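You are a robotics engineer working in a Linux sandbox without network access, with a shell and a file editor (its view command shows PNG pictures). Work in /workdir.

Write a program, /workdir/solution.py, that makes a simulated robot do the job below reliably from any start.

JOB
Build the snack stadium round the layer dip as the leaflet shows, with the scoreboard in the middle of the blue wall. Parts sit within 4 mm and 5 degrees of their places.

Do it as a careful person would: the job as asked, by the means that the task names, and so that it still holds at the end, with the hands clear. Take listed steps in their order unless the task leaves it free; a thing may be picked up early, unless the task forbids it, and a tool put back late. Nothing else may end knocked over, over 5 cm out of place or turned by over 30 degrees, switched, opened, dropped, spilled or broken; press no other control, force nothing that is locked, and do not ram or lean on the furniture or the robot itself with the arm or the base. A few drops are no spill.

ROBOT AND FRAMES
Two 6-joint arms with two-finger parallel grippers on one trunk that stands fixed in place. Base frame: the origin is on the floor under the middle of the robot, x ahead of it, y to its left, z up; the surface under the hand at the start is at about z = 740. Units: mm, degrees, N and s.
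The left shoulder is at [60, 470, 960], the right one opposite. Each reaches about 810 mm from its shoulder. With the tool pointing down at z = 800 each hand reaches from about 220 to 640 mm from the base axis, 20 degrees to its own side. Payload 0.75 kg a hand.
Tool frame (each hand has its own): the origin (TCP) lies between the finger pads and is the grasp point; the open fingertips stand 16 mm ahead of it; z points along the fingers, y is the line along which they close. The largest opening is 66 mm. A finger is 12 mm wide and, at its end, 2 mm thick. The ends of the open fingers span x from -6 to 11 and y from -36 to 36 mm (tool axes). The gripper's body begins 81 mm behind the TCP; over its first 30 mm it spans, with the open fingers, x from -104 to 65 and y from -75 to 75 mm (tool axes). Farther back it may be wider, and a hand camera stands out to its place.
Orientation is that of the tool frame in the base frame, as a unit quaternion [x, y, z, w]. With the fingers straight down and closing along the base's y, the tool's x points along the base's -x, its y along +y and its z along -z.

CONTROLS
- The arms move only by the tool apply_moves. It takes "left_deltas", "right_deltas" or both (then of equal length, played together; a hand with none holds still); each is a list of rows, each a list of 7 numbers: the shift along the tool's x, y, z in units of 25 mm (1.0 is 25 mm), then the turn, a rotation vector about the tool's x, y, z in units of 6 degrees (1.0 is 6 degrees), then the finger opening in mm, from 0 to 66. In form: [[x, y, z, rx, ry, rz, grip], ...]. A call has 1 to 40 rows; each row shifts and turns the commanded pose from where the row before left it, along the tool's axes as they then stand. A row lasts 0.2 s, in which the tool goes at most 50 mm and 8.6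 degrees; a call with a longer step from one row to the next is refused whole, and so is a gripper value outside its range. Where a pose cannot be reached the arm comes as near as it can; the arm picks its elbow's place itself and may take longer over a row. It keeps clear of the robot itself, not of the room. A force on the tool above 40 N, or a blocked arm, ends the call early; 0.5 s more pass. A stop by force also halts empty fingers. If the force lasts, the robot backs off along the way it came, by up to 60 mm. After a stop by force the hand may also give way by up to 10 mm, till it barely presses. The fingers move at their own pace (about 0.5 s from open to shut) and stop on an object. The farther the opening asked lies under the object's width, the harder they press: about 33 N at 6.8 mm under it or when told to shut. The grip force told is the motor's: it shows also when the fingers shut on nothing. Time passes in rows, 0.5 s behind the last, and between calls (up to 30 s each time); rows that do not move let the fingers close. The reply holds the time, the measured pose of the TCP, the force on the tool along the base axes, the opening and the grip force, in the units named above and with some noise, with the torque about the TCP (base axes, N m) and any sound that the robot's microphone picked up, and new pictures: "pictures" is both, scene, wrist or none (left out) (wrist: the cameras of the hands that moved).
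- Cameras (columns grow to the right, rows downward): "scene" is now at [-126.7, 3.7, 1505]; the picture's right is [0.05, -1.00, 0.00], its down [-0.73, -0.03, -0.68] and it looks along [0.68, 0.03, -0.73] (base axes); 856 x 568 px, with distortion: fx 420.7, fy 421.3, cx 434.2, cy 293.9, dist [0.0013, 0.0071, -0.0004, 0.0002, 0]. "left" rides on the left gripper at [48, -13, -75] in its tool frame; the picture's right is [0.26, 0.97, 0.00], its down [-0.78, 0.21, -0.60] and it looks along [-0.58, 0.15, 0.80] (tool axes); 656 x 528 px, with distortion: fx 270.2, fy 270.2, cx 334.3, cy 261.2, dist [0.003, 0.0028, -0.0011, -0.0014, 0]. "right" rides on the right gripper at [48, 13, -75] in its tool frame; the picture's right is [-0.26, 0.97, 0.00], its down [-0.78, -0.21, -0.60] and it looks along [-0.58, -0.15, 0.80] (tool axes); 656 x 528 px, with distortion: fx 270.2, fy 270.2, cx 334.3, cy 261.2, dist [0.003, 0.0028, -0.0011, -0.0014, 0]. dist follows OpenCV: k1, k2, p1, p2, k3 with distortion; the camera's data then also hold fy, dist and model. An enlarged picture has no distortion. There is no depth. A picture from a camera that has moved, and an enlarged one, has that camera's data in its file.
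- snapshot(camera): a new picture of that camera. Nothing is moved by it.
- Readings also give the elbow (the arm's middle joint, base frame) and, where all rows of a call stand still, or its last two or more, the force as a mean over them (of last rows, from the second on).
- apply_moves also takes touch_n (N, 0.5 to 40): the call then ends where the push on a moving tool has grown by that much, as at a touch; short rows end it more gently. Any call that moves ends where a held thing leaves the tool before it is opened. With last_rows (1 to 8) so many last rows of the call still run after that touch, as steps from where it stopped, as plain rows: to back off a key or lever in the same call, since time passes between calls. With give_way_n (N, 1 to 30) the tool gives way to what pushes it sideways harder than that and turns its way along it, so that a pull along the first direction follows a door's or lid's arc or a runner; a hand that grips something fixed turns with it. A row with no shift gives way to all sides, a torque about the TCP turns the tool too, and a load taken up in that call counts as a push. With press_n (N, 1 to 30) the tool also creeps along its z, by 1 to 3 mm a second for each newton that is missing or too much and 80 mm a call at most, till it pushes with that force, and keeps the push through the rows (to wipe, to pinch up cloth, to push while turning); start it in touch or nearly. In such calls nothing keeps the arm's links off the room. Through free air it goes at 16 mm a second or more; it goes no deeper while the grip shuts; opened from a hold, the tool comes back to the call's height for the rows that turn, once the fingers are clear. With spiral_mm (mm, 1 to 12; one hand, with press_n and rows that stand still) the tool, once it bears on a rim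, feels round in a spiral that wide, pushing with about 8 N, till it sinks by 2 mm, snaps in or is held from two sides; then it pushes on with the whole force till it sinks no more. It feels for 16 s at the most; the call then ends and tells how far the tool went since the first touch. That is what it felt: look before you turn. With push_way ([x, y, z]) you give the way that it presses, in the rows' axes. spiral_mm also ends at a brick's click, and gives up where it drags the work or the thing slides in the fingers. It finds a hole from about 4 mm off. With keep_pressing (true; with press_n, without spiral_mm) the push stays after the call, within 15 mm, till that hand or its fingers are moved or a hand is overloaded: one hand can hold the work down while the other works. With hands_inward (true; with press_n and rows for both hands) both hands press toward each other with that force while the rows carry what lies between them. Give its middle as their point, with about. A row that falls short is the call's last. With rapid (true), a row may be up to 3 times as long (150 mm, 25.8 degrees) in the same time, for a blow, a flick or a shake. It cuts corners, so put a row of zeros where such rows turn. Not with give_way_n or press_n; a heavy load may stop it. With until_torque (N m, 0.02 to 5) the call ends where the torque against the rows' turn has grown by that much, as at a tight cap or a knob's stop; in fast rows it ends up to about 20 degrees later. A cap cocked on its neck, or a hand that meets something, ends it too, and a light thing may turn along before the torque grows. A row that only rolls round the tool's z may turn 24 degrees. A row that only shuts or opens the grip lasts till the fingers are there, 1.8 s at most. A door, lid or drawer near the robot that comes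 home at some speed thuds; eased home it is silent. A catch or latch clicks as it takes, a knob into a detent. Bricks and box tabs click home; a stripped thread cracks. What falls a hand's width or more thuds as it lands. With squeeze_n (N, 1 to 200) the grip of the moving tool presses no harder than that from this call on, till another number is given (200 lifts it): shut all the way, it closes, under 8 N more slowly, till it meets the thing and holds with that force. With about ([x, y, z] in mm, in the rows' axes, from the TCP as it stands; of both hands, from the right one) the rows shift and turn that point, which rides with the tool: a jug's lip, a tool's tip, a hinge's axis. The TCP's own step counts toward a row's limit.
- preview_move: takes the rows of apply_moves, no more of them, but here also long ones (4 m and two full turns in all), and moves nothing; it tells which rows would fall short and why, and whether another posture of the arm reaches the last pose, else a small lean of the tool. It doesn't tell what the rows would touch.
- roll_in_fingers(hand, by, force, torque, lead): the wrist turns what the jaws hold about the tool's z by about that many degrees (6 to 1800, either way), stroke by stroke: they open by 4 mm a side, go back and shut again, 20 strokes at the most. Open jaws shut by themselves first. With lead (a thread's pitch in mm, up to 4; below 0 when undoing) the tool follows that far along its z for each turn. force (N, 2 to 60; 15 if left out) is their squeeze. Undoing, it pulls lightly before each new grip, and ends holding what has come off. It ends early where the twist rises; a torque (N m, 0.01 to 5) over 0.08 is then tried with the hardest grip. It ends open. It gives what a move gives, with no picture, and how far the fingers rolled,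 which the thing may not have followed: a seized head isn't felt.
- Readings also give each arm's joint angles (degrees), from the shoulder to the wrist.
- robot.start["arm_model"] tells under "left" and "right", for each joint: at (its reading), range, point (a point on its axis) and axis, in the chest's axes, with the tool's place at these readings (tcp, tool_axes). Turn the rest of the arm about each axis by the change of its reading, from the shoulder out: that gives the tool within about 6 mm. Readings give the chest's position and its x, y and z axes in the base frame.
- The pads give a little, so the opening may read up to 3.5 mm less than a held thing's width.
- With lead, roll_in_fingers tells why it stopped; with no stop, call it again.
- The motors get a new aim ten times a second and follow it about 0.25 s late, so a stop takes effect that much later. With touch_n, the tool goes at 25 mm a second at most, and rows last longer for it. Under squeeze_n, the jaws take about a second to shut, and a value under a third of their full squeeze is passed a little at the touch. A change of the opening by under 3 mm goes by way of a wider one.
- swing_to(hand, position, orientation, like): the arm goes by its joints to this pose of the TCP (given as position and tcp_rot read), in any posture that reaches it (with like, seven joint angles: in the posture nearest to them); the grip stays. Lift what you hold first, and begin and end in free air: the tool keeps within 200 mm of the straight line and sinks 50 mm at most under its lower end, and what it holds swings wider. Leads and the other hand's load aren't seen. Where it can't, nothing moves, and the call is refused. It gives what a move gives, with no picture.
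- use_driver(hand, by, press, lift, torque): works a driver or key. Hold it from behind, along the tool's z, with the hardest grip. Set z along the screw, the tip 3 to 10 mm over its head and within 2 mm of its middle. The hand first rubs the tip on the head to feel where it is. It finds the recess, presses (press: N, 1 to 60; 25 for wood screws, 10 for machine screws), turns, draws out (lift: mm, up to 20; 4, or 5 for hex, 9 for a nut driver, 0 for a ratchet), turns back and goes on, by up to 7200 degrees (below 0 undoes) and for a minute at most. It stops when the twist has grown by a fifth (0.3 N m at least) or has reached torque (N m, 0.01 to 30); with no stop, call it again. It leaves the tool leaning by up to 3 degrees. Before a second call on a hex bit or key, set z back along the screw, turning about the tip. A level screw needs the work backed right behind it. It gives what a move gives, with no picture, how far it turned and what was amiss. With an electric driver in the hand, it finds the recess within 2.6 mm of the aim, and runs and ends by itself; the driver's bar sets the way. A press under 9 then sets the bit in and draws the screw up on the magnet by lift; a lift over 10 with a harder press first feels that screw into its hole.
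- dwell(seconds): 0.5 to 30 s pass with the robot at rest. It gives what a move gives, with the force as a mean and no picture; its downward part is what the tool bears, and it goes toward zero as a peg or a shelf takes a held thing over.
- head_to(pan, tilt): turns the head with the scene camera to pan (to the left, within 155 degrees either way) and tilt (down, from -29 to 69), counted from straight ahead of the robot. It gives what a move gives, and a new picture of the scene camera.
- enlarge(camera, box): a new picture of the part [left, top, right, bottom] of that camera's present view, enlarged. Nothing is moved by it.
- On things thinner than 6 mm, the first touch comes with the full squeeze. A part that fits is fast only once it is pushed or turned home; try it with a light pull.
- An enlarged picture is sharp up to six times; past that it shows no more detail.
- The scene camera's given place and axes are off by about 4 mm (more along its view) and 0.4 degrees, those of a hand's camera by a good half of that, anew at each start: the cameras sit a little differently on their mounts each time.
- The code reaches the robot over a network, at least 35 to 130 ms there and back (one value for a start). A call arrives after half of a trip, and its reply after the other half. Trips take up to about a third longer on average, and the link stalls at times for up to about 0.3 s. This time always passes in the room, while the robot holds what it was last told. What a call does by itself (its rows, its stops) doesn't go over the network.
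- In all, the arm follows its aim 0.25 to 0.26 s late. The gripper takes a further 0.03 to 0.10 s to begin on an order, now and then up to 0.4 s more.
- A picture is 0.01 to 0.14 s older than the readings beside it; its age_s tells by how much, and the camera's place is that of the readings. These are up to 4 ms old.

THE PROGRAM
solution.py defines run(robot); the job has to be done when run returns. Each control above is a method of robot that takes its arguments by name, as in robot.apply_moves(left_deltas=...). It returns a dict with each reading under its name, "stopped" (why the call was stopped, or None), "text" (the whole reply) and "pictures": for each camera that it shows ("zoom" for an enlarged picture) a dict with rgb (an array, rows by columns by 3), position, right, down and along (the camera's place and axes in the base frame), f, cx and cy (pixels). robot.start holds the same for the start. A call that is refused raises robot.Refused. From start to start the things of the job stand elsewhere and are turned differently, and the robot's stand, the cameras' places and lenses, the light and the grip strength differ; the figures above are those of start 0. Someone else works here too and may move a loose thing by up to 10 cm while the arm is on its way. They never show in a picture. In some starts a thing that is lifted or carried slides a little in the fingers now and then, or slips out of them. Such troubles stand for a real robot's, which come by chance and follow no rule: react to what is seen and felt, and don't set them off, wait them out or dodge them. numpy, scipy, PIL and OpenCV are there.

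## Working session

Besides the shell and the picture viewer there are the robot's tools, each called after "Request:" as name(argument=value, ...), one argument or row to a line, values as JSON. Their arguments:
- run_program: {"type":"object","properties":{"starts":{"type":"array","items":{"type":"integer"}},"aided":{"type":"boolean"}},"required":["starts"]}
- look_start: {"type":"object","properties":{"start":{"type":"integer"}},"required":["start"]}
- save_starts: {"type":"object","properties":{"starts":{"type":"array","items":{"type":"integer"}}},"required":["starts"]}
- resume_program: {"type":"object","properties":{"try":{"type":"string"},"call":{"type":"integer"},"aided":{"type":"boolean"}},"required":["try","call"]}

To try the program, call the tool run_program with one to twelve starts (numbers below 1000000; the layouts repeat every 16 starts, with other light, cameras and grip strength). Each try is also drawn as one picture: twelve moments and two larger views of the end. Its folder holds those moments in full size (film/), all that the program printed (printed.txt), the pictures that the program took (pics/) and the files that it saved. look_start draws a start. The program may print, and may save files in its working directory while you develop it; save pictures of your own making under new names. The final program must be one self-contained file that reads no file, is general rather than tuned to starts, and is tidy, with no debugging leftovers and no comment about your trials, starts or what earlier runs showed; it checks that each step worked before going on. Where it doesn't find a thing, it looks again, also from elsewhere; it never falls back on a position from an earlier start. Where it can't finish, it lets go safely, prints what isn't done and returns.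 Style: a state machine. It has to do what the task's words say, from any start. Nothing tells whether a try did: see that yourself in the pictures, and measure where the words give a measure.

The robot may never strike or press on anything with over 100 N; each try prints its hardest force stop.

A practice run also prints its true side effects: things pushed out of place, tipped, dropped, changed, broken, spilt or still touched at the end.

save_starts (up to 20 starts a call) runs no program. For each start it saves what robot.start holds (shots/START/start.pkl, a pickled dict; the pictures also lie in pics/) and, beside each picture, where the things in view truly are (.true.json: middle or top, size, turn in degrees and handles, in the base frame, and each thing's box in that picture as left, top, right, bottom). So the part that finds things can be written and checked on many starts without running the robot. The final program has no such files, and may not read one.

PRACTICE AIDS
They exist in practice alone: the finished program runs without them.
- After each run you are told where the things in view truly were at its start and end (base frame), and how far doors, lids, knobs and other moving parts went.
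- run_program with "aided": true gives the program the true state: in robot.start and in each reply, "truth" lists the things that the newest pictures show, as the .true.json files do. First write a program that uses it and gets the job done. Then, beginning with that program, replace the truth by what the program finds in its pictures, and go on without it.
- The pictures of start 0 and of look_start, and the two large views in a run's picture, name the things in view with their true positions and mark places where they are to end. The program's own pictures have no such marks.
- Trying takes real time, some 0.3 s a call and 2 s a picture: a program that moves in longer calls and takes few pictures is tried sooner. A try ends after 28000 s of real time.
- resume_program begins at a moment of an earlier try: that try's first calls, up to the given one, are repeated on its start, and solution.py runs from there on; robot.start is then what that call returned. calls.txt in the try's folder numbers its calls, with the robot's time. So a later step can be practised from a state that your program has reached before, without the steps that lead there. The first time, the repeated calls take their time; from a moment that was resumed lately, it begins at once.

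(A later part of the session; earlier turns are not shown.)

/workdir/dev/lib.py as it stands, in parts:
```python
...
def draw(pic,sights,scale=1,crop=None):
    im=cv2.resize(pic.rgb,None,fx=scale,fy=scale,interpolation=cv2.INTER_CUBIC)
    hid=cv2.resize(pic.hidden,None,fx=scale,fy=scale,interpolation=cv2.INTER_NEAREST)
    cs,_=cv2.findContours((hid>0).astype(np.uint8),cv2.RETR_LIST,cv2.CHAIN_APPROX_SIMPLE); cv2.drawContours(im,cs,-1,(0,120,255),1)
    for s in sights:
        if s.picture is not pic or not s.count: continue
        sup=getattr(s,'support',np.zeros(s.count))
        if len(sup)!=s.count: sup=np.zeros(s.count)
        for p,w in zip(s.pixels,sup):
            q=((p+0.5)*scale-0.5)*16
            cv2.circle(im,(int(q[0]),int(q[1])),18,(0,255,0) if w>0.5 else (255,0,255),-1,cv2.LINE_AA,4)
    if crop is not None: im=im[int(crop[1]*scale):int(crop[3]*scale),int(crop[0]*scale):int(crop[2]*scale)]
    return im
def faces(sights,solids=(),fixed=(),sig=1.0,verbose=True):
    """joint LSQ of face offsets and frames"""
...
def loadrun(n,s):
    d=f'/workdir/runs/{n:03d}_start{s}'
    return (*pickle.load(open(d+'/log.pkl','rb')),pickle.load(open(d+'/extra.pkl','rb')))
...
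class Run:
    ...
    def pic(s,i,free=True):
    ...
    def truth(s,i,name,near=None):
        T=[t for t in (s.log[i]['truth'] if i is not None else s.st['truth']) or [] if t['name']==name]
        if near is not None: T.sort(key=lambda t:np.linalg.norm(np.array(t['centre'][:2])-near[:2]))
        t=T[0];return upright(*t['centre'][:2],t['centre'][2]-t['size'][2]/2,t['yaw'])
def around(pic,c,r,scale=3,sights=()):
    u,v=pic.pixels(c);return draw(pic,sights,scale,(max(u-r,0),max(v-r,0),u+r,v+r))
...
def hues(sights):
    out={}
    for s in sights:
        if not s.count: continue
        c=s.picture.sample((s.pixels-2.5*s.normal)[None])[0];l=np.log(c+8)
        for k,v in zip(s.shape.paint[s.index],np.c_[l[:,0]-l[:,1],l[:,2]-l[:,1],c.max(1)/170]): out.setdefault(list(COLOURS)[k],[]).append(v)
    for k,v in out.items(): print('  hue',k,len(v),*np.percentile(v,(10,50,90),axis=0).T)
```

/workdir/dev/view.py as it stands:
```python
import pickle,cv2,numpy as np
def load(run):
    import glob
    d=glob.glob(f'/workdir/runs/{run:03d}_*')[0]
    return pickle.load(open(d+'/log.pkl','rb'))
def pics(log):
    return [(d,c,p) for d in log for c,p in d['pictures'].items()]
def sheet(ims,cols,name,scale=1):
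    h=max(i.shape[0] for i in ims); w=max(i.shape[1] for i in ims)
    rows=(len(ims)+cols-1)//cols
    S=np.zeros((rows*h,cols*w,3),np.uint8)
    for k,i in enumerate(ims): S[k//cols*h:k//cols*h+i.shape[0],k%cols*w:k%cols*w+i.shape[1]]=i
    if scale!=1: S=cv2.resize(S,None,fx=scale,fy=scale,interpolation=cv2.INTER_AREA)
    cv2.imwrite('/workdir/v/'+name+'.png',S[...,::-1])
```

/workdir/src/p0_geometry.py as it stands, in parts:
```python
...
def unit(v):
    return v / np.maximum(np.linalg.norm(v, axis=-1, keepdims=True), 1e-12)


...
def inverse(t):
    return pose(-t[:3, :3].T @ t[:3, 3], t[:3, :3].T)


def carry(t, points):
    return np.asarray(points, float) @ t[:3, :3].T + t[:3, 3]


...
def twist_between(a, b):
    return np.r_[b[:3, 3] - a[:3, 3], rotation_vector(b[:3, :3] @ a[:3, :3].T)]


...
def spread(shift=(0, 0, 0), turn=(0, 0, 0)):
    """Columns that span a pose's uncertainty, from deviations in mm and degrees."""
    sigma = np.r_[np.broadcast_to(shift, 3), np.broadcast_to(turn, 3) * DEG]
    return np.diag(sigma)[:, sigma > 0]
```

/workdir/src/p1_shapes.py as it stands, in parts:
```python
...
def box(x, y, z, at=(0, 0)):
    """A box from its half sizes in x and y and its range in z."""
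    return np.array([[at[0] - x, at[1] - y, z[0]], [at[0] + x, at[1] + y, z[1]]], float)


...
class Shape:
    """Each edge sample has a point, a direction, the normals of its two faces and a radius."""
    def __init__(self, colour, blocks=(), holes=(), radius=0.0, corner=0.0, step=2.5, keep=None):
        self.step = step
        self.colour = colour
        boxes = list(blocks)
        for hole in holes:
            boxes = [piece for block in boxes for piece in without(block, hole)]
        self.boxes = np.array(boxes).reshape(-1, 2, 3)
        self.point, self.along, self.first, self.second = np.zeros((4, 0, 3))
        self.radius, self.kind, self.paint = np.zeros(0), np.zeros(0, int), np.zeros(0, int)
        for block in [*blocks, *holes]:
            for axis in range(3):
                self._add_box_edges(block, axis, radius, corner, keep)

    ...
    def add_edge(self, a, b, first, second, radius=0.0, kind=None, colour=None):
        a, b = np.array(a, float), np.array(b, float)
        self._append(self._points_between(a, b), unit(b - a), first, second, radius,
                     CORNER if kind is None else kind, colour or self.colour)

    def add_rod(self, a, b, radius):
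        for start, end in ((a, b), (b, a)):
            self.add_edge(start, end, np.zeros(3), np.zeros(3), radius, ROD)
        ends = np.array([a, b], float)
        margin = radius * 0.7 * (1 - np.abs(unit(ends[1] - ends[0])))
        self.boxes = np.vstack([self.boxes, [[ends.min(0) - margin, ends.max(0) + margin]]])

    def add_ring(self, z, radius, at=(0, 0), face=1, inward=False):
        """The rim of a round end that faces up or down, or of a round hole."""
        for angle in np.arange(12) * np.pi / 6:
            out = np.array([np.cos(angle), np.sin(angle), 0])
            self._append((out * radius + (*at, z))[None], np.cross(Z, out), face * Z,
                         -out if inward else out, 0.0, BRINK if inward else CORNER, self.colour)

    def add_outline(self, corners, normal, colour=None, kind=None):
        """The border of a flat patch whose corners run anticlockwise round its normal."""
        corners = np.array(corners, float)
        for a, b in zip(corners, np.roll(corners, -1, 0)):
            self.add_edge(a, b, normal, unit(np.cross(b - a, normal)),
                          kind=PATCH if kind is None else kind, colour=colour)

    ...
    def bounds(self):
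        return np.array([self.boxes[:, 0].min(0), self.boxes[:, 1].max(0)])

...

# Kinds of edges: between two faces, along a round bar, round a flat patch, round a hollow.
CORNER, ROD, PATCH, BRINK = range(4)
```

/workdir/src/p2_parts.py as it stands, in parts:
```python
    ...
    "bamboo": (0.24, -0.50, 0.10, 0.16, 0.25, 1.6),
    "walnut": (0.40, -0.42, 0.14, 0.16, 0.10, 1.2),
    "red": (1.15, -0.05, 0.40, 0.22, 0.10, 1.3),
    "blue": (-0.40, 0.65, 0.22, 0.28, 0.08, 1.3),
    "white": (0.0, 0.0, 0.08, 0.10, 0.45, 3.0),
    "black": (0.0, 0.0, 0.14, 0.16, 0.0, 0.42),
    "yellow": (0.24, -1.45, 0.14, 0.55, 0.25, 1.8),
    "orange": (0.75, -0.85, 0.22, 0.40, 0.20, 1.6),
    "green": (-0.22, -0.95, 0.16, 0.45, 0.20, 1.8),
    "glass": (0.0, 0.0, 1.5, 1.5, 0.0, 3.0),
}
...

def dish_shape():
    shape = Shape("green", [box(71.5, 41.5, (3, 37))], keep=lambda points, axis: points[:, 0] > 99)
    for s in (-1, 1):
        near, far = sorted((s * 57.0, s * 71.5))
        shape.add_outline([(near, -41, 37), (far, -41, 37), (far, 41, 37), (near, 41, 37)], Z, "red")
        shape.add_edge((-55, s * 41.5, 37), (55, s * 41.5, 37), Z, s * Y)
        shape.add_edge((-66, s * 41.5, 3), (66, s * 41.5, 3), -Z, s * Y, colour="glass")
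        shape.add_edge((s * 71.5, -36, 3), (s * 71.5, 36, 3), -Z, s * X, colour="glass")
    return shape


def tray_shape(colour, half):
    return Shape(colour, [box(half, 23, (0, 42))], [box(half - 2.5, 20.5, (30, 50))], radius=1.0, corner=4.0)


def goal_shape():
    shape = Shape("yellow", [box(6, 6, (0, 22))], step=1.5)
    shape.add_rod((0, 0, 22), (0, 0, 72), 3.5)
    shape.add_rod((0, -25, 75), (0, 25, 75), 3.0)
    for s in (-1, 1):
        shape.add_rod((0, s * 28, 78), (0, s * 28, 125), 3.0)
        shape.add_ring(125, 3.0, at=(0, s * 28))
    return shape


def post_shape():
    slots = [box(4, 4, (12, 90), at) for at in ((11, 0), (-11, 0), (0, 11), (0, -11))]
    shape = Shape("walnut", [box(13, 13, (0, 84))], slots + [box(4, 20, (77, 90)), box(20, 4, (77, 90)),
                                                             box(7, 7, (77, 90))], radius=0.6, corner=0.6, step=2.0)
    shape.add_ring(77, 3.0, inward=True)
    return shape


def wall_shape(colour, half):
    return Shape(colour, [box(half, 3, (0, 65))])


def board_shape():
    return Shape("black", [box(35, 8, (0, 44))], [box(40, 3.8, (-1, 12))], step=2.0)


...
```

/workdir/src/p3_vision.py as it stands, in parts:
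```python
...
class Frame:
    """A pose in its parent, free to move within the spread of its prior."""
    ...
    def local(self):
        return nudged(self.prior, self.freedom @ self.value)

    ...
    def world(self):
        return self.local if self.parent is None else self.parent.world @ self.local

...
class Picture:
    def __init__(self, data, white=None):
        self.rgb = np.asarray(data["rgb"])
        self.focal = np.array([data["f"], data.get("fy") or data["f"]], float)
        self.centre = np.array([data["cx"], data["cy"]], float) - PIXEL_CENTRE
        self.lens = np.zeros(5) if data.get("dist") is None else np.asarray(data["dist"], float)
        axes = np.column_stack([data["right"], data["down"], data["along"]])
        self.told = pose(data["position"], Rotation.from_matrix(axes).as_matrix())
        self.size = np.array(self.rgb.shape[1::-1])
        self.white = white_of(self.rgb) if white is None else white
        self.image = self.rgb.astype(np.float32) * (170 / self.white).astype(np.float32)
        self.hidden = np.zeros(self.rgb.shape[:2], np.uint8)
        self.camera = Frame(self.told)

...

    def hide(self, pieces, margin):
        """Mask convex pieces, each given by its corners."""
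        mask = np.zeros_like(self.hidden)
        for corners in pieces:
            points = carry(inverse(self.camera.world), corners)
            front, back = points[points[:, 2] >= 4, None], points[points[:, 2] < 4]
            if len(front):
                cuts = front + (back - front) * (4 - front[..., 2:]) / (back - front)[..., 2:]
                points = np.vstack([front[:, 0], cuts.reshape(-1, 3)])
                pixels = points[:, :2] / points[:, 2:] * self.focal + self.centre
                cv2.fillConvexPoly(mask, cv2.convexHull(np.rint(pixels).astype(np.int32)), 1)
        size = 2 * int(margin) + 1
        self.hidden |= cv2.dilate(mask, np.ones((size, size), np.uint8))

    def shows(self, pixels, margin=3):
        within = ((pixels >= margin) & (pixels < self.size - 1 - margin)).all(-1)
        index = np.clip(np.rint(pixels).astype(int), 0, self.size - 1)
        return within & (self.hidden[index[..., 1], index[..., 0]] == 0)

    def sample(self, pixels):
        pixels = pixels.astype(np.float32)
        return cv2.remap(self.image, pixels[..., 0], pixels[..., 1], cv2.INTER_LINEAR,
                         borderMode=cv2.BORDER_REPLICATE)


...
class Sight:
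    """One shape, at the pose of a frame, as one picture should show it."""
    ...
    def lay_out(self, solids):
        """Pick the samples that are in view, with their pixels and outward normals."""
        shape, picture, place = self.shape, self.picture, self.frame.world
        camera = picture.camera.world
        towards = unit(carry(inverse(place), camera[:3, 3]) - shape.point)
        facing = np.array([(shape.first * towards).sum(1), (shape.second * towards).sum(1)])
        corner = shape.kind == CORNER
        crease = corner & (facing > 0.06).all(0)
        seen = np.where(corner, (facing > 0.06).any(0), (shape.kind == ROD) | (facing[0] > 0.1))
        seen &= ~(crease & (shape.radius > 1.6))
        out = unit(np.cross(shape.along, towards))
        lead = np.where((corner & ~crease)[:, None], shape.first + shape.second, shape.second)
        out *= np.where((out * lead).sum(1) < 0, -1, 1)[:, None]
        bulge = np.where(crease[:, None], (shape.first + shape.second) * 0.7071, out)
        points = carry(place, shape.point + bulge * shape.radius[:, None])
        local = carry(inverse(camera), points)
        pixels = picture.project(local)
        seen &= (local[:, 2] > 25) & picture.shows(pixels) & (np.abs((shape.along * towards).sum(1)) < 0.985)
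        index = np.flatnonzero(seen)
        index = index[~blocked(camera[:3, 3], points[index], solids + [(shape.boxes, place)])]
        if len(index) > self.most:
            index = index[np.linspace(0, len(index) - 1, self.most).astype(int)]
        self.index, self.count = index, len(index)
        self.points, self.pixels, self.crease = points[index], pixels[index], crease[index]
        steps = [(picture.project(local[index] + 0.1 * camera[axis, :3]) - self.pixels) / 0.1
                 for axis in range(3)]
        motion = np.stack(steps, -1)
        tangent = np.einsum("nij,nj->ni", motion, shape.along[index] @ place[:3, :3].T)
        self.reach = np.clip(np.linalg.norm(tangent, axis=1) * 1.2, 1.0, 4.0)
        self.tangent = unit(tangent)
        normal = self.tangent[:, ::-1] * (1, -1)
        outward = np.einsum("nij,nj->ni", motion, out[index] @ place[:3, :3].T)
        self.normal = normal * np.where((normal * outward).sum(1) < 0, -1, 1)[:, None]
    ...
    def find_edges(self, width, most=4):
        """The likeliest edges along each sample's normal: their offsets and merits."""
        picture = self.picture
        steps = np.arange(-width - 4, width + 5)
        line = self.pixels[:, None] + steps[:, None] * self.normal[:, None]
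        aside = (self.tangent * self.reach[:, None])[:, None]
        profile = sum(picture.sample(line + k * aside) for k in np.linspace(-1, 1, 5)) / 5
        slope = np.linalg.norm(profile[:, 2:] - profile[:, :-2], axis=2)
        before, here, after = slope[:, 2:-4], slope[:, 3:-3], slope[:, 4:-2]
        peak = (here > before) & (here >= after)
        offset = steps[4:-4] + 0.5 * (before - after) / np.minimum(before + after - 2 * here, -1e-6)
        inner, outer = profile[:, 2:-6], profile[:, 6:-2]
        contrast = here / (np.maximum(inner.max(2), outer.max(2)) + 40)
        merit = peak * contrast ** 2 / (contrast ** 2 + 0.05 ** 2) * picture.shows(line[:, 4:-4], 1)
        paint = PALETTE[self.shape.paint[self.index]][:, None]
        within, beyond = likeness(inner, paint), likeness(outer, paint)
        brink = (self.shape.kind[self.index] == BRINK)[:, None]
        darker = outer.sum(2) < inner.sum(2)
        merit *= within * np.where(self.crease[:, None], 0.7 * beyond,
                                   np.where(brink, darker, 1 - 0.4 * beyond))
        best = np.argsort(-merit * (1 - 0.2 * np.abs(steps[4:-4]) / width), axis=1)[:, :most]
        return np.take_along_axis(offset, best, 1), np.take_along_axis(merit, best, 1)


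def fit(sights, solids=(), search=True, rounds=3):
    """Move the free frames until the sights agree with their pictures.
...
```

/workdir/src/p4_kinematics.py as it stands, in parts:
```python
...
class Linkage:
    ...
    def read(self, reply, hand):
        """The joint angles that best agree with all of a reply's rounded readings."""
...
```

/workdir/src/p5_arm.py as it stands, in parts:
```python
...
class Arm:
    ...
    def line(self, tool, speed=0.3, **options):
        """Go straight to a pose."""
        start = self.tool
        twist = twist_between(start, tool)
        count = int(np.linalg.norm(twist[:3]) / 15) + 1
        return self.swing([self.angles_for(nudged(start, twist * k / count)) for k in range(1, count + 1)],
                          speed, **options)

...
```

View /workdir/v/a.png

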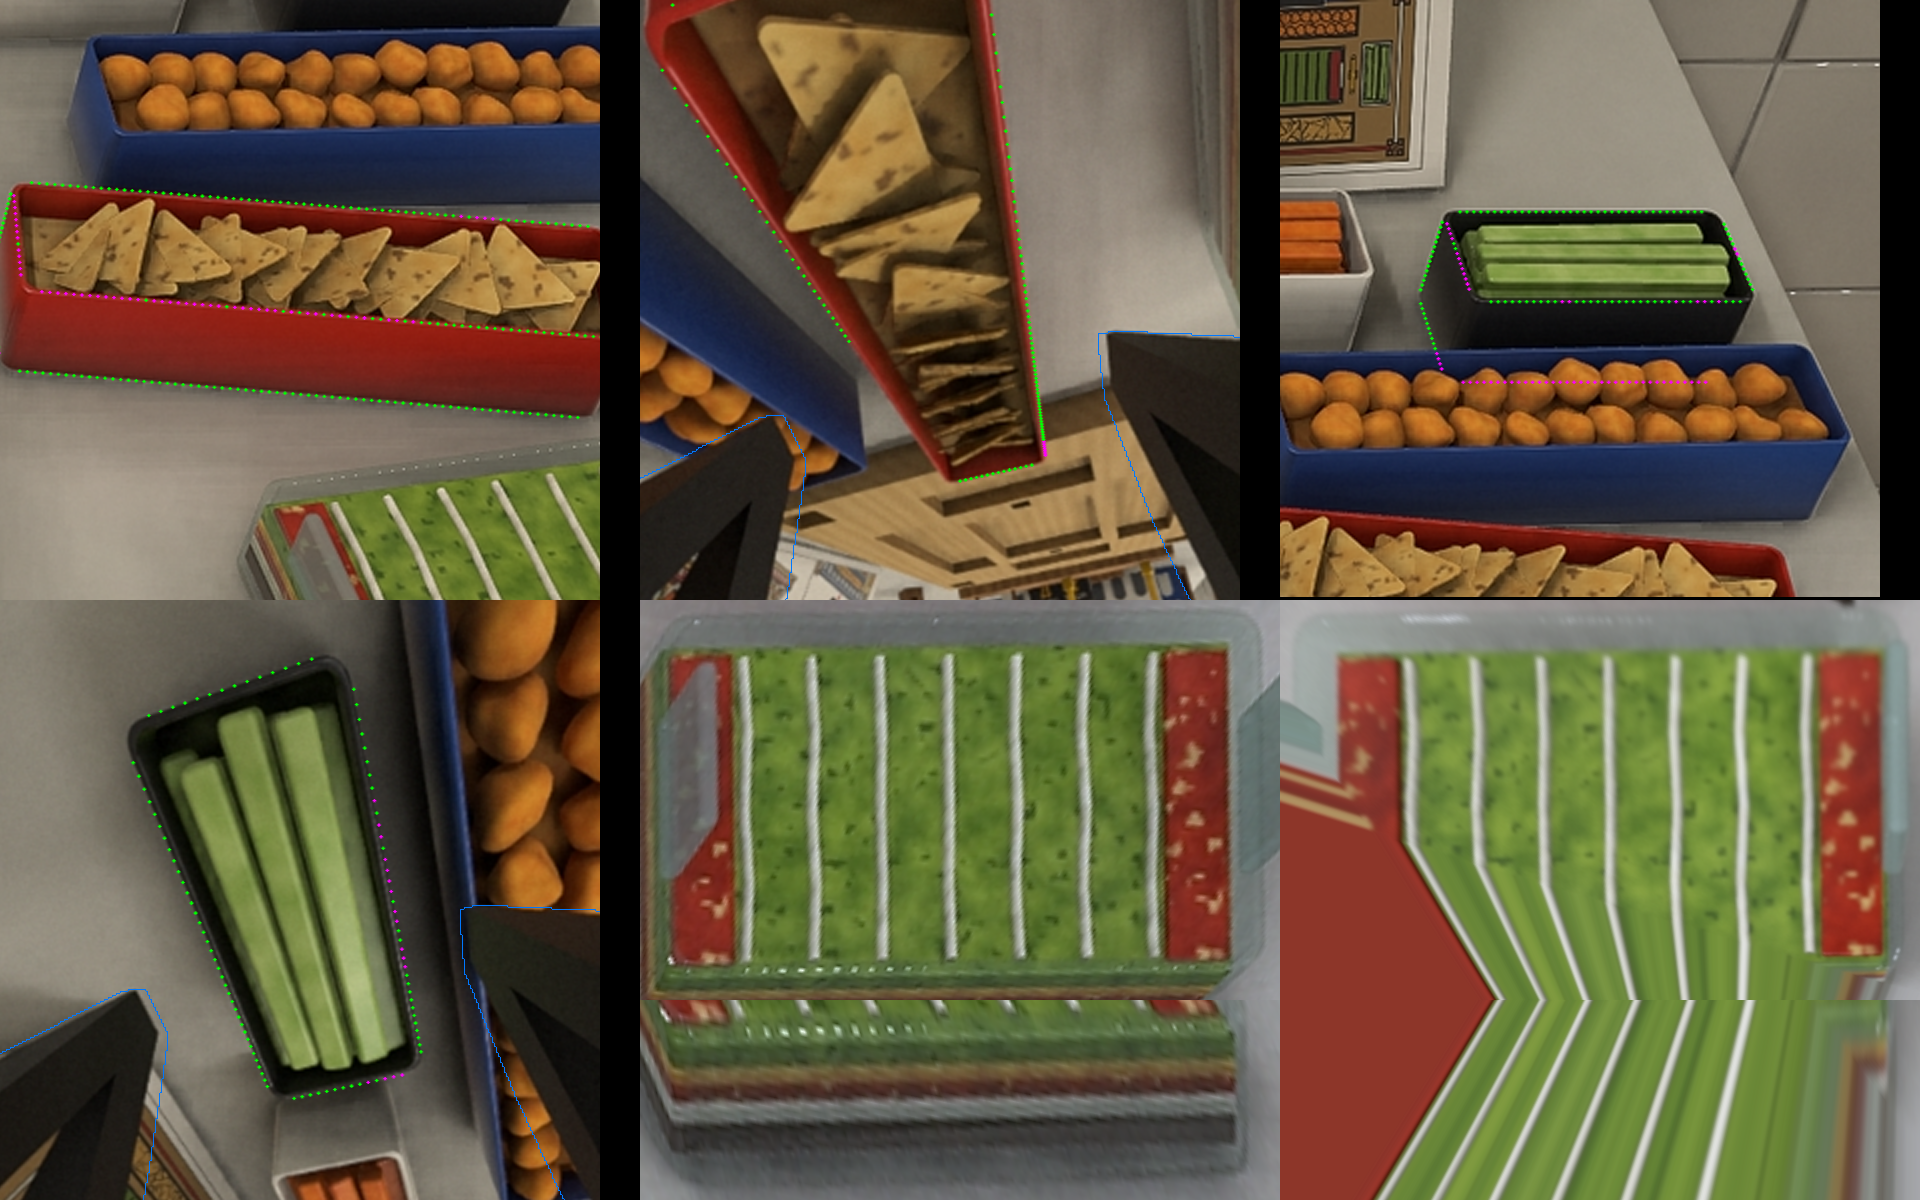

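```bash
cd /workdir; python3 - <<'E'
s=open('src/p2_parts.py').read()
s=s[:s.index('def dish_shape')].rstrip()+'''


def dish_shape():
    shape = Shape("green", [box(70, 40, (2, 34))], keep=lambda points, axis: False)
    for s in (-1, 1):
        near, far = sorted((s * 54.0, s * 69.5))
        shape.add_outline([(near, -39, 34), (far, -39, 34), (far, 39, 34), (near, 39, 34)], Z, "red")
        shape.add_edge((-52, s * 40, 34), (52, s * 40, 34), Z, s * Y, kind=HORIZON)
        for height, way, colour in ((24, -1, "green"), (15, 1, "cream")):
            shape.add_edge((-66, s * 40, height), (66, s * 40, height), s * Y, way * Z, kind=PATCH, colour=colour)
            shape.add_edge((s * 70, -36, height), (s * 70, 36, height), s * X, way * Z, kind=PATCH, colour=colour)
    shape.step = 6.0
    for x in np.arange(-3, 4) * 17.0:
        shape.add_rod((x, -37, 34.5), (x, 37, 34.5), 1.2, colour="cream")
    shape.solid = np.array([box(75, 45, (0, 42)), box(2.5, 20, (42, 60), (72.5, 0)), box(2.5, 20, (42, 60), (-72.5, 0))])
    return shape


def tray_shape(colour, half):
    shape = Shape(colour, [box(half, 23, (0, 40.6))], radius=1.0, corner=4.0)
    for axis, s in itertools.product((X, Y), (-1, 1)):
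        inner, along = np.array([half - 2.4, 20.6, 0]), X + Y - axis
        middle, run = s * axis * inner + 40.4 * Z, along * (inner - 3)
        shape.add_edge(middle - run, middle + run, Z, -s * axis, kind=HORIZON)
    return shape


def goal_shape():
    shape = Shape("yellow", [box(6, 6, (0, 28))], step=1.5)
    shape.add_rod((0, 0, 28), (0, 0, 72), 4.0)
    shape.add_rod((0, -26, 75), (0, 26, 75), 3.0)
    for s in (-1, 1):
        shape.add_rod((0, s * 28.2, 77), (0, s * 28.2, 122), 3.0)
        shape.add_ring(122, 3.0, at=(0, s * 28.2))
    return shape


def post_shape():
    corners = list(itertools.product((-8.45, 8.45), repeat=2))
    shape = Shape("walnut", [box(13, 13, (0, 12)), box(7, 7, (12, 79))] + [box(4.55, 4.55, (12, 81), at) for at in corners],
                  step=1.5, keep=lambda points, axis: (axis == 2) | (points[:, 2] < 80))
    for x, y in corners:
        for axis, s in itertools.product((X, Y), (-1, 1)):
            middle, run = (x, y, 84) + s * 3.3 * axis, 3.3 * (X + Y - axis)
            shape.add_edge(middle - run, middle + run, Z, s * axis, kind=HORIZON)
    shape.add_ring(79, 2.9, inward=True)
    shape.solid = np.array([box(13, 13, (0, 84))])
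    return shape


def wall_shape(colour, half):
    return Shape(colour, [box(half, 3, (0, 65))])


def board_shape():
    return Shape("black", [box(42, 9, (0, 51))], [box(50, 4, (-1, 14))], step=1.5)


def pennant_shape():
    shape = Shape("walnut", step=1.5)
    shape.add_rod((0, 0, 0), (0, 0, 95), 2.5)
    shape.add_ring(95, 2.5)
    shape.add_ring(0, 2.5, face=-1)
    for z, way in ((68.0, -1), (93.0, 1)):
        root, tip = np.array([3, 0, z]), np.array([45.5, 0, 80.5 + way * 0.5])
        for s in (-1, 1):
            shape.add_edge(root + s * Y, tip + s * Y, s * Y, way * unit(np.cross(tip - root, Y)), kind=HORIZON, colour="orange")
    shape.solid = np.array([box(2.5, 2.5, (0, 95)), box(22, 1, (68, 93), (24, 0))])
    return shape


'''
s=s.replace('''CORNER, ROD, PATCH, BRINK = range(4)''','''CORNER, HORIZON, ROD, PATCH, BRINK = range(5)''').replace('between two faces, along','between two faces, the same where only one face shows, along')
s=s.replace('''"glass": (0.0, 0.0, 1.5, 1.5, 0.0, 3.0),''','''"cream": (0.0, 0.0, 0.14, 0.22, 0.40, 3.0),''')
s=s.replace('"walnut": (0.40, -0.42, 0.14, 0.16, 0.10, 1.2)','"walnut": (0.31, -0.36, 0.10, 0.14, 0.10, 1.2)').replace('"red": (1.15, -0.05, 0.40, 0.22','"red": (1.15, -0.10, 0.40, 0.22').replace('"blue": (-0.40, 0.65, 0.22, 0.28','"blue": (-0.35, 0.60, 0.22, 0.26').replace('"yellow": (0.24, -1.45, 0.14, 0.55','"yellow": (0.24, -1.35, 0.14, 0.40').replace('"orange": (0.75, -0.85','"orange": (0.70, -0.80').replace('"white": (0.0, 0.0, 0.08, 0.10, 0.45','"white": (0.0, 0.0, 0.08, 0.10, 0.40')
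open('src/p2_parts.py','w').write(s)
s=open('src/p1_shapes.py').read()
s=s.replace('''    def add_rod(self, a, b, radius):
        for start, end in ((a, b), (b, a)):
            self.add_edge(start, end, np.zeros(3), np.zeros(3), radius, ROD)''','''    def add_rod(self, a, b, radius, colour=None):
        for start, end in ((a, b), (b, a)):
            self.add_edge(start, end, np.zeros(3), np.zeros(3), radius, ROD, colour)''')
s=s.replace('''        self.boxes = np.array(boxes).reshape(-1, 2, 3)
''','''        self.boxes = self.solid = np.array(boxes).reshape(-1, 2, 3)
''')
s=s.replace('''        self.boxes = np.vstack([self.boxes, [[ends.min(0) - margin''','''        self.boxes = self.solid = np.vstack([self.boxes, [[ends.min(0) - margin''')
s=s.replace('return np.array([self.boxes[:, 0].min(0), self.boxes[:, 1].max(0)])','return np.array([self.solid[:, 0].min(0), self.solid[:, 1].max(0)])')
open('src/p1_shapes.py','w').write(s)
s=open('src/p3_vision.py').read()
s=s.replace('''        corner = shape.kind == CORNER
''','''        corner = shape.kind <= HORIZON
''').replace("seen &= ~(crease & (shape.radius > 1.6))","seen &= ~(crease & ((shape.radius > 1.6) | (shape.kind == HORIZON)))")
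open('src/p3_vision.py','w').write(s)
E
cd dev; cat > b10.py <<'E'
from lib import *
ims=[];SG=[]
S=dish_shape()
for k,idx in ((2,(3,19,21,22)),(1,(24,26,27))):
    r=Run(7,k);f=Frame(r.truth(None,'layer dip dish'),spread((2,2,0),(0,0,2)));sg=[Sight(r.pic(i),S,f,most=500) for i in idx]
    fit(sg,rounds=4);print(twist_between(f.prior,f.world)*[1,1,1,57,57,57],[(s.count,round(s.agreement,2)) for s in sg]);hues(sg);SG+=sg
faces(SG)
ims+=[around(s.picture,carry(s.frame.world,(0,0,20)),150,2,SG) for s in SG[:1]+SG[2:3]]
r=Run(7,3)
S=tray_shape('red',95);f=Frame(r.truth(None,'red snack tray'),spread((2,2,0),(0,0,2)));sg=[Sight(r.pic(i),S,f,most=500) for i in (3,19,20,21)]
fit(sg,rounds=4);faces(sg,fixed=[('z',0.0)])
r=Run(7,5);W=[]
for n,c,h,j in (('red','red',155,0),('blue','blue',155,0),('white','white',112,284),('white','white',112,320)):
    W.append((wall_shape(c,h),Frame(r.truth(None,n+' stadium wall',np.array([430,j])),spread((2,2,.3),(1,.2,1)))))
ps=[r.pic(i) for i in (4,19)];sg=[Sight(p,*w) for p in ps for w in W];fit(sg,W,rounds=4);print([(s.count,round(s.agreement,2)) for s in sg]);hues(sg);faces(sg,W,fixed=[('z',0.0)])
ims+=[around(ps[0],W[1][1].world[:3,3],150,2,sg)]
sheet(ims,3,'a')
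E
python3 b10.py
```

```text
Traceback (most recent call last):
  File "/workdir/dev/b10.py", line 3, in <module>
    S=dish_shape()
  File "/workdir/src/p2_parts.py", line 46, in dish_shape
    shape.add_edge((-52, s * 40, 34), (52, s * 40, 34), Z, s * Y, kind=HORIZON)
                                                                       ^^^^^^^
NameError: name 'HORIZON' is not defined
```

```bash
cd /workdir; grep -n "CORNER, ROD" src/*.py; sed -i 's/^CORNER, ROD, PATCH, BRINK = range(4)/CORNER, HORIZON, ROD, PATCH, BRINK = range(5)/; s/between two faces, along/between two faces, the same where only one face shows, along/' src/p1_shapes.py; cat >> /dev/null; grep -n '"glass"\|"cream"\|"walnut": ' src/*.py | head
```

```text
src/p1_shapes.py:114:CORNER, ROD, PATCH, BRINK = range(4)
src/p2_parts.py:5:    "walnut": (0.31, -0.36, 0.10, 0.14, 0.10, 1.2),
src/p2_parts.py:13:    "cream": (0.0, 0.0, 0.14, 0.22, 0.40, 3.0),
src/p2_parts.py:47:        for height, way, colour in ((24, -1, "green"), (15, 1, "cream")):
src/p2_parts.py:52:        shape.add_rod((x, -37, 34.5), (x, 37, 34.5), 1.2, colour="cream")
```

```bash
cd /workdir/dev; python3 b10.py
```

```text
[0.74 0.3  0.   0.   0.   0.56] [(495, np.float64(0.86)), (279, np.float64(0.85)), (187, np.float64(0.7)), (444, np.float64(0.86))]
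  hue red 394 [0.3  0.88 1.02] [-0.35 -0.23 -0.09] [0.55 0.73 0.89]
  hue green 319 [-0.22 -0.19 -0.12] [-0.82 -0.42 -0.28] [0.45 0.56 0.8 ]
  hue cream 692 [-0.05 -0.02 -0.  ] [-0.11 -0.05 -0.03] [0.61 0.97 1.19]
[-0.1   0.36  0.    0.    0.    0.41] [(264, np.float64(0.86)), (195, np.float64(0.71)), (268, np.float64(0.83))]
  hue red 183 [0.51 0.9  1.07] [-0.41 -0.28 -0.18] [0.49 0.77 0.9 ]
  hue green 150 [-0.22 -0.19 -0.13] [-0.85 -0.55 -0.31] [0.47 0.63 0.85]
  hue cream 394 [-0.05 -0.01  0.  ] [-0.08 -0.05 -0.02] [0.7  1.   1.22]
support 0.8858335497111284
   ('green', 'rod', 1.2) -> 1.05 +- 0.01 n 853
   ('green', 'rodposx', 17.0) -> 16.97 +- 0.03 n 275
   ('green', 'rodposx', 34.0) -> 33.97 +- 0.04 n 249
   ('green', 'rodposx', 51.0) -> 50.92 +- 0.05 n 182
   ('green', 'rodposz', 34.5) -> 33.76 +- 0.29 n 853
   ('green', 'x', -54.0) -> -54.34 +- 0.05 n 240
   ('green', 'x', 69.5) -> 70.13 +- 0.06 n 257
   ('green', 'x', 70.0) -> 70.45 +- 0.15 n 112
   ('green', 'y', 39.0) -> 38.88 +- 0.07 n 80
   ('green', 'y', 40.0) -> 40.48 +- 0.09 n 591
   ('green', 'z', -24.0) -> -24.63 +- 0.38 n 243
   ('green', 'z', 15.0) -> 15.9 +- 0.39 n 234
   ('green', 'z', 34.0) -> 33.79 +- 0.3 n 803
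support 0.8863370824796253
   ('red', 'x', -92.6) -> -93.33 +- 0.15 n 31
   ('red', 'x', 95.0) -> 94.96 +- 0.11 n 122
   ('red', 'y', -20.6) -> -21.63 +- 0.08 n 229
   ('red', 'y', 23.0) -> 23.18 +- 0.04 n 604
   ('red', 'z', 40.4) -> 40.56 +- 0.12 n 260
   ('red', 'z', 40.6) -> 40.34 +- 0.09 n 532
[(260, np.float64(0.98)), (260, np.float64(0.96)), (260, np.float64(0.81)), (260, np.float64(0.96)), (260, np.float64(0.79)), (237, np.float64(0.91)), (188, np.float64(0.62)), (168, np.float64(0.74))]
  hue red 520 [0.22 0.91 1.12] [-0.21 -0.1  -0.01] [0.27 0.56 0.95]
  hue blue 497 [-0.31 -0.21 -0.1 ] [0.33 0.5  0.6 ] [0.37 0.72 0.89]
  hue white 876 [-0.02  0.01  0.24] [-0.29  0.    0.03] [0.34 0.74 1.18]
support 0.8659650469799012
   ('blue', 'x', 155.0) -> 154.62 +- 0.34 n 56
   ('blue', 'y', 3.0) -> 3.0 +- 0.04 n 494
   ('blue', 'z', 65.0) -> 64.25 +- 0.43 n 421
   ('red', 'x', 155.0) -> 154.75 +- 0.37 n 78
   ('red', 'y', 3.0) -> 2.92 +- 0.05 n 516
   ('red', 'z', 65.0) -> 64.16 +- 0.55 n 351
   ('white', 'x', 112.0) -> 111.63 +- 0.23 n 170
   ('white', 'y', 3.0) -> 2.95 +- 0.03 n 869
   ('white', 'z', 65.0) -> 64.07 +- 0.26 n 480
```

```bash
cd /workdir; python3 - <<'E'
s=open('src/p2_parts.py').read()
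s=s.replace('box(70, 40, (2, 34))','box(70.4, 40.5, (2, 33.7))').replace('(s * 54.0, s * 69.5)','(s * 54.3, s * 70.1)').replace('[(near, -39, 34), (far, -39, 34), (far, 39, 34), (near, 39, 34)]','[(near, -39, 33.8), (far, -39, 33.8), (far, 39, 33.8), (near, 39, 33.8)]')
s=s.replace('(-52, s * 40, 34), (52, s * 40, 34)','(-52, s * 40.5, 33.7), (52, s * 40.5, 33.7)').replace('((24, -1, "green"), (15, 1, "cream"))','((24.6, -1, "green"), (15.9, 1, "cream"))')
s=s.replace('(-66, s * 40, height), (66, s * 40, height)','(-66, s * 40.5, height), (66, s * 40.5, height)').replace('(s * 70, -36, height), (s * 70, 36, height)','(s * 70.4, -36, height), (s * 70.4, 36, height)')
s=s.replace('(x, -37, 34.5), (x, 37, 34.5), 1.2','(x, -37, 33.8), (x, 37, 33.8), 1.05').replace('(0, 40.6)','(0, 40.4)').replace('half - 2.4, 20.6','half - 1.6, 21.4')
s=s.replace('"green": (-0.22, -0.95, 0.16, 0.45','"green": (-0.20, -0.65, 0.12, 0.35').replace('"red": (1.15, -0.10, 0.40, 0.22','"red": (1.05, -0.14, 0.35, 0.20').replace('box(half, 3, (0, 65))','box(half, 3, (0, 64.5))')
open('src/p2_parts.py','w').write(s)
s=open('src/p3_vision.py').read()
s=s.replace("self.hidden = np.zeros(self.rgb.shape[:2], np.uint8)","self.clear_to = np.full(self.rgb.shape[:2], np.inf, np.float32)")
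a=s.index('    def hide(');b=s.index('    def sample(')
s=s[:a]+'''    def hide(self, pieces, margin):
        """Note how far the view is clear in front of convex pieces, each given by its corners."""
        depth = np.full_like(self.clear_to, np.inf)
        pieces = [carry(inverse(self.camera.world), corners) for corners in pieces]
        for points in sorted(pieces, key=lambda points: -points[:, 2].min()):
            front, back = points[points[:, 2] >= 4, None], points[points[:, 2] < 4]
            if len(front):
                cuts = front + (back - front) * (4 - front[..., 2:]) / (back - front)[..., 2:]
                points = np.vstack([front[:, 0], cuts.reshape(-1, 3)])
                pixels = np.clip(points[:, :2] / points[:, 2:] * self.focal + self.centre, -3e4, 3e4)
                cv2.fillConvexPoly(depth, cv2.convexHull(np.rint(pixels).astype(np.int32)), points[:, 2].min())
        size = 2 * int(margin) + 1
        self.clear_to = np.minimum(self.clear_to, cv2.erode(depth, np.ones((size, size), np.uint8)))

    def shows(self, pixels, depth, margin=3):
        within = ((pixels >= margin) & (pixels < self.size - 1 - margin)).all(-1)
        index = np.clip(np.rint(pixels).astype(int), 0, self.size - 1)
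        return within & (self.clear_to[index[..., 1], index[..., 0]] > depth)

'''+s[b:]
s=s.replace("picture.shows(pixels) &","picture.shows(pixels, local[:, 2]) &")
s=s.replace("self.points, self.pixels, self.crease = points[index], pixels[index], crease[index]","self.points, self.pixels, self.crease = points[index], pixels[index], crease[index]\n        self.depth = local[index, 2:]")
s=s.replace("picture.shows(line[:, 4:-4], 1)","picture.shows(line[:, 4:-4], self.depth, 1)")
open('src/p3_vision.py','w').write(s)
s=open('dev/lib.py').read()
s=s.replace("cv2.resize(pic.hidden,None","cv2.resize((pic.clear_to<1e4).astype(np.uint8),None");open('dev/lib.py','w').write(s)
E
cd dev; python3 - <<'E'
from lib import *
st,log,ex=loadrun(7,12)
for i in (0,1,2,3,20,22):
    d=list(log[i]['pictures'].values())[0];print(i,d['rgb'].shape,{k:np.round(v,4).tolist() if not isinstance(v,str) and v is not None else v for k,v in d.items() if k!='rgb'})
print(st['text'][:3000])
E
```

```text
0 (568, 856, 3) {'position': [-129.1, 1.6, 1501.3], 'right': [0.0213, -0.9998, 0.0], 'down': [-0.7648, -0.0163, -0.644], 'along': [0.6439, 0.0137, -0.765], 'f': 424.3, 'cx': 434.2, 'cy': 293.9, 'fy': 424.9, 'dist': [0.0013, 0.0071, -0.0004, 0.0002, 0.0], 'model': 'radial', 'age_s': 0.118}
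1 (569, 856, 3) {'position': [-129.1, 1.6, 1501.3], 'right': [0.0213, -0.9998, 0.0], 'down': [-0.7648, -0.0163, -0.644], 'along': [0.6439, 0.0137, -0.765], 'f': 1397.1, 'cx': 326.6, 'cy': 265.7, 'age_s': 0.111}
2 (569, 856, 3) {'position': [-129.1, 1.6, 1501.3], 'right': [0.0213, -0.9998, 0.0], 'down': [-0.7648, -0.0163, -0.644], 'along': [0.6439, 0.0137, -0.765], 'f': 1399.0, 'cx': 23.8, 'cy': 592.9, 'age_s': 0.094}
3 (569, 856, 3) {'position': [-129.1, 1.6, 1501.3], 'right': [0.0213, -0.9998, 0.0], 'down': [-0.7648, -0.0163, -0.644], 'along': [0.6439, 0.0137, -0.765], 'f': 1401.6, 'cx': -164.5, 'cy': 283.8, 'age_s': 0.104}
20 (569, 856, 3) {'position': [-129.1, 1.6, 1501.3], 'right': [0.0213, -0.9998, 0.0], 'down': [-0.7648, -0.0163, -0.644], 'along': [0.6439, 0.0137, -0.765], 'f': 2609.8, 'cx': 1994.7, 'cy': 338.6, 'age_s': 0.108}
22 (569, 856, 3) {'position': [-129.1, 1.6, 1501.3], 'right': [0.0213, -0.9998, 0.0], 'down': [-0.7648, -0.0163, -0.644], 'along': [0.6439, 0.0137, -0.765], 'f': 2597.9, 'cx': 1914.8, 'cy': 243.5, 'age_s': 0.103}
time: 0.0
left_position: [315.4, 159.1, 1039.0]
left_tcp_rot: [0.001, 1.0, 0.005, -0.004]
left_wrist_force: [0.1, 0.5, -0.1]
left_moment: [0.04, 0.0, 0.01]
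left_gripper_width: 66.0
left_grip_force: 0.0
left_joint angles: [50.6, 8.9, 0.0, 82.7, 0.0, 89.2, 50.4]
left_elbow: [127.0, 388.9, 1246.9]
right_position: [329.1, -126.0, 1002.3]
right_tcp_rot: [-0.003, 1.0, -0.006, -0.005]
right_wrist_force: [-1.0, 0.2, 0.3]
right_moment: [0.02, 0.01, 0.0]
right_gripper_width: 66.0
right_grip_force: 0.2
right_joint angles: [51.9, 16.3, 0.0, 79.3, 0.1, 85.3, 51.6]
right_elbow: [147.1, -358.9, 1231.1]
chest position: [0.0, -0.1, 959.9]
chest axes: [[1.0, 0.0, 0.0], [0.0, 1.0, 0.0], [0.0, 0.0, 1.0]]
head pan, tilt: [1.2, 49.9]
```

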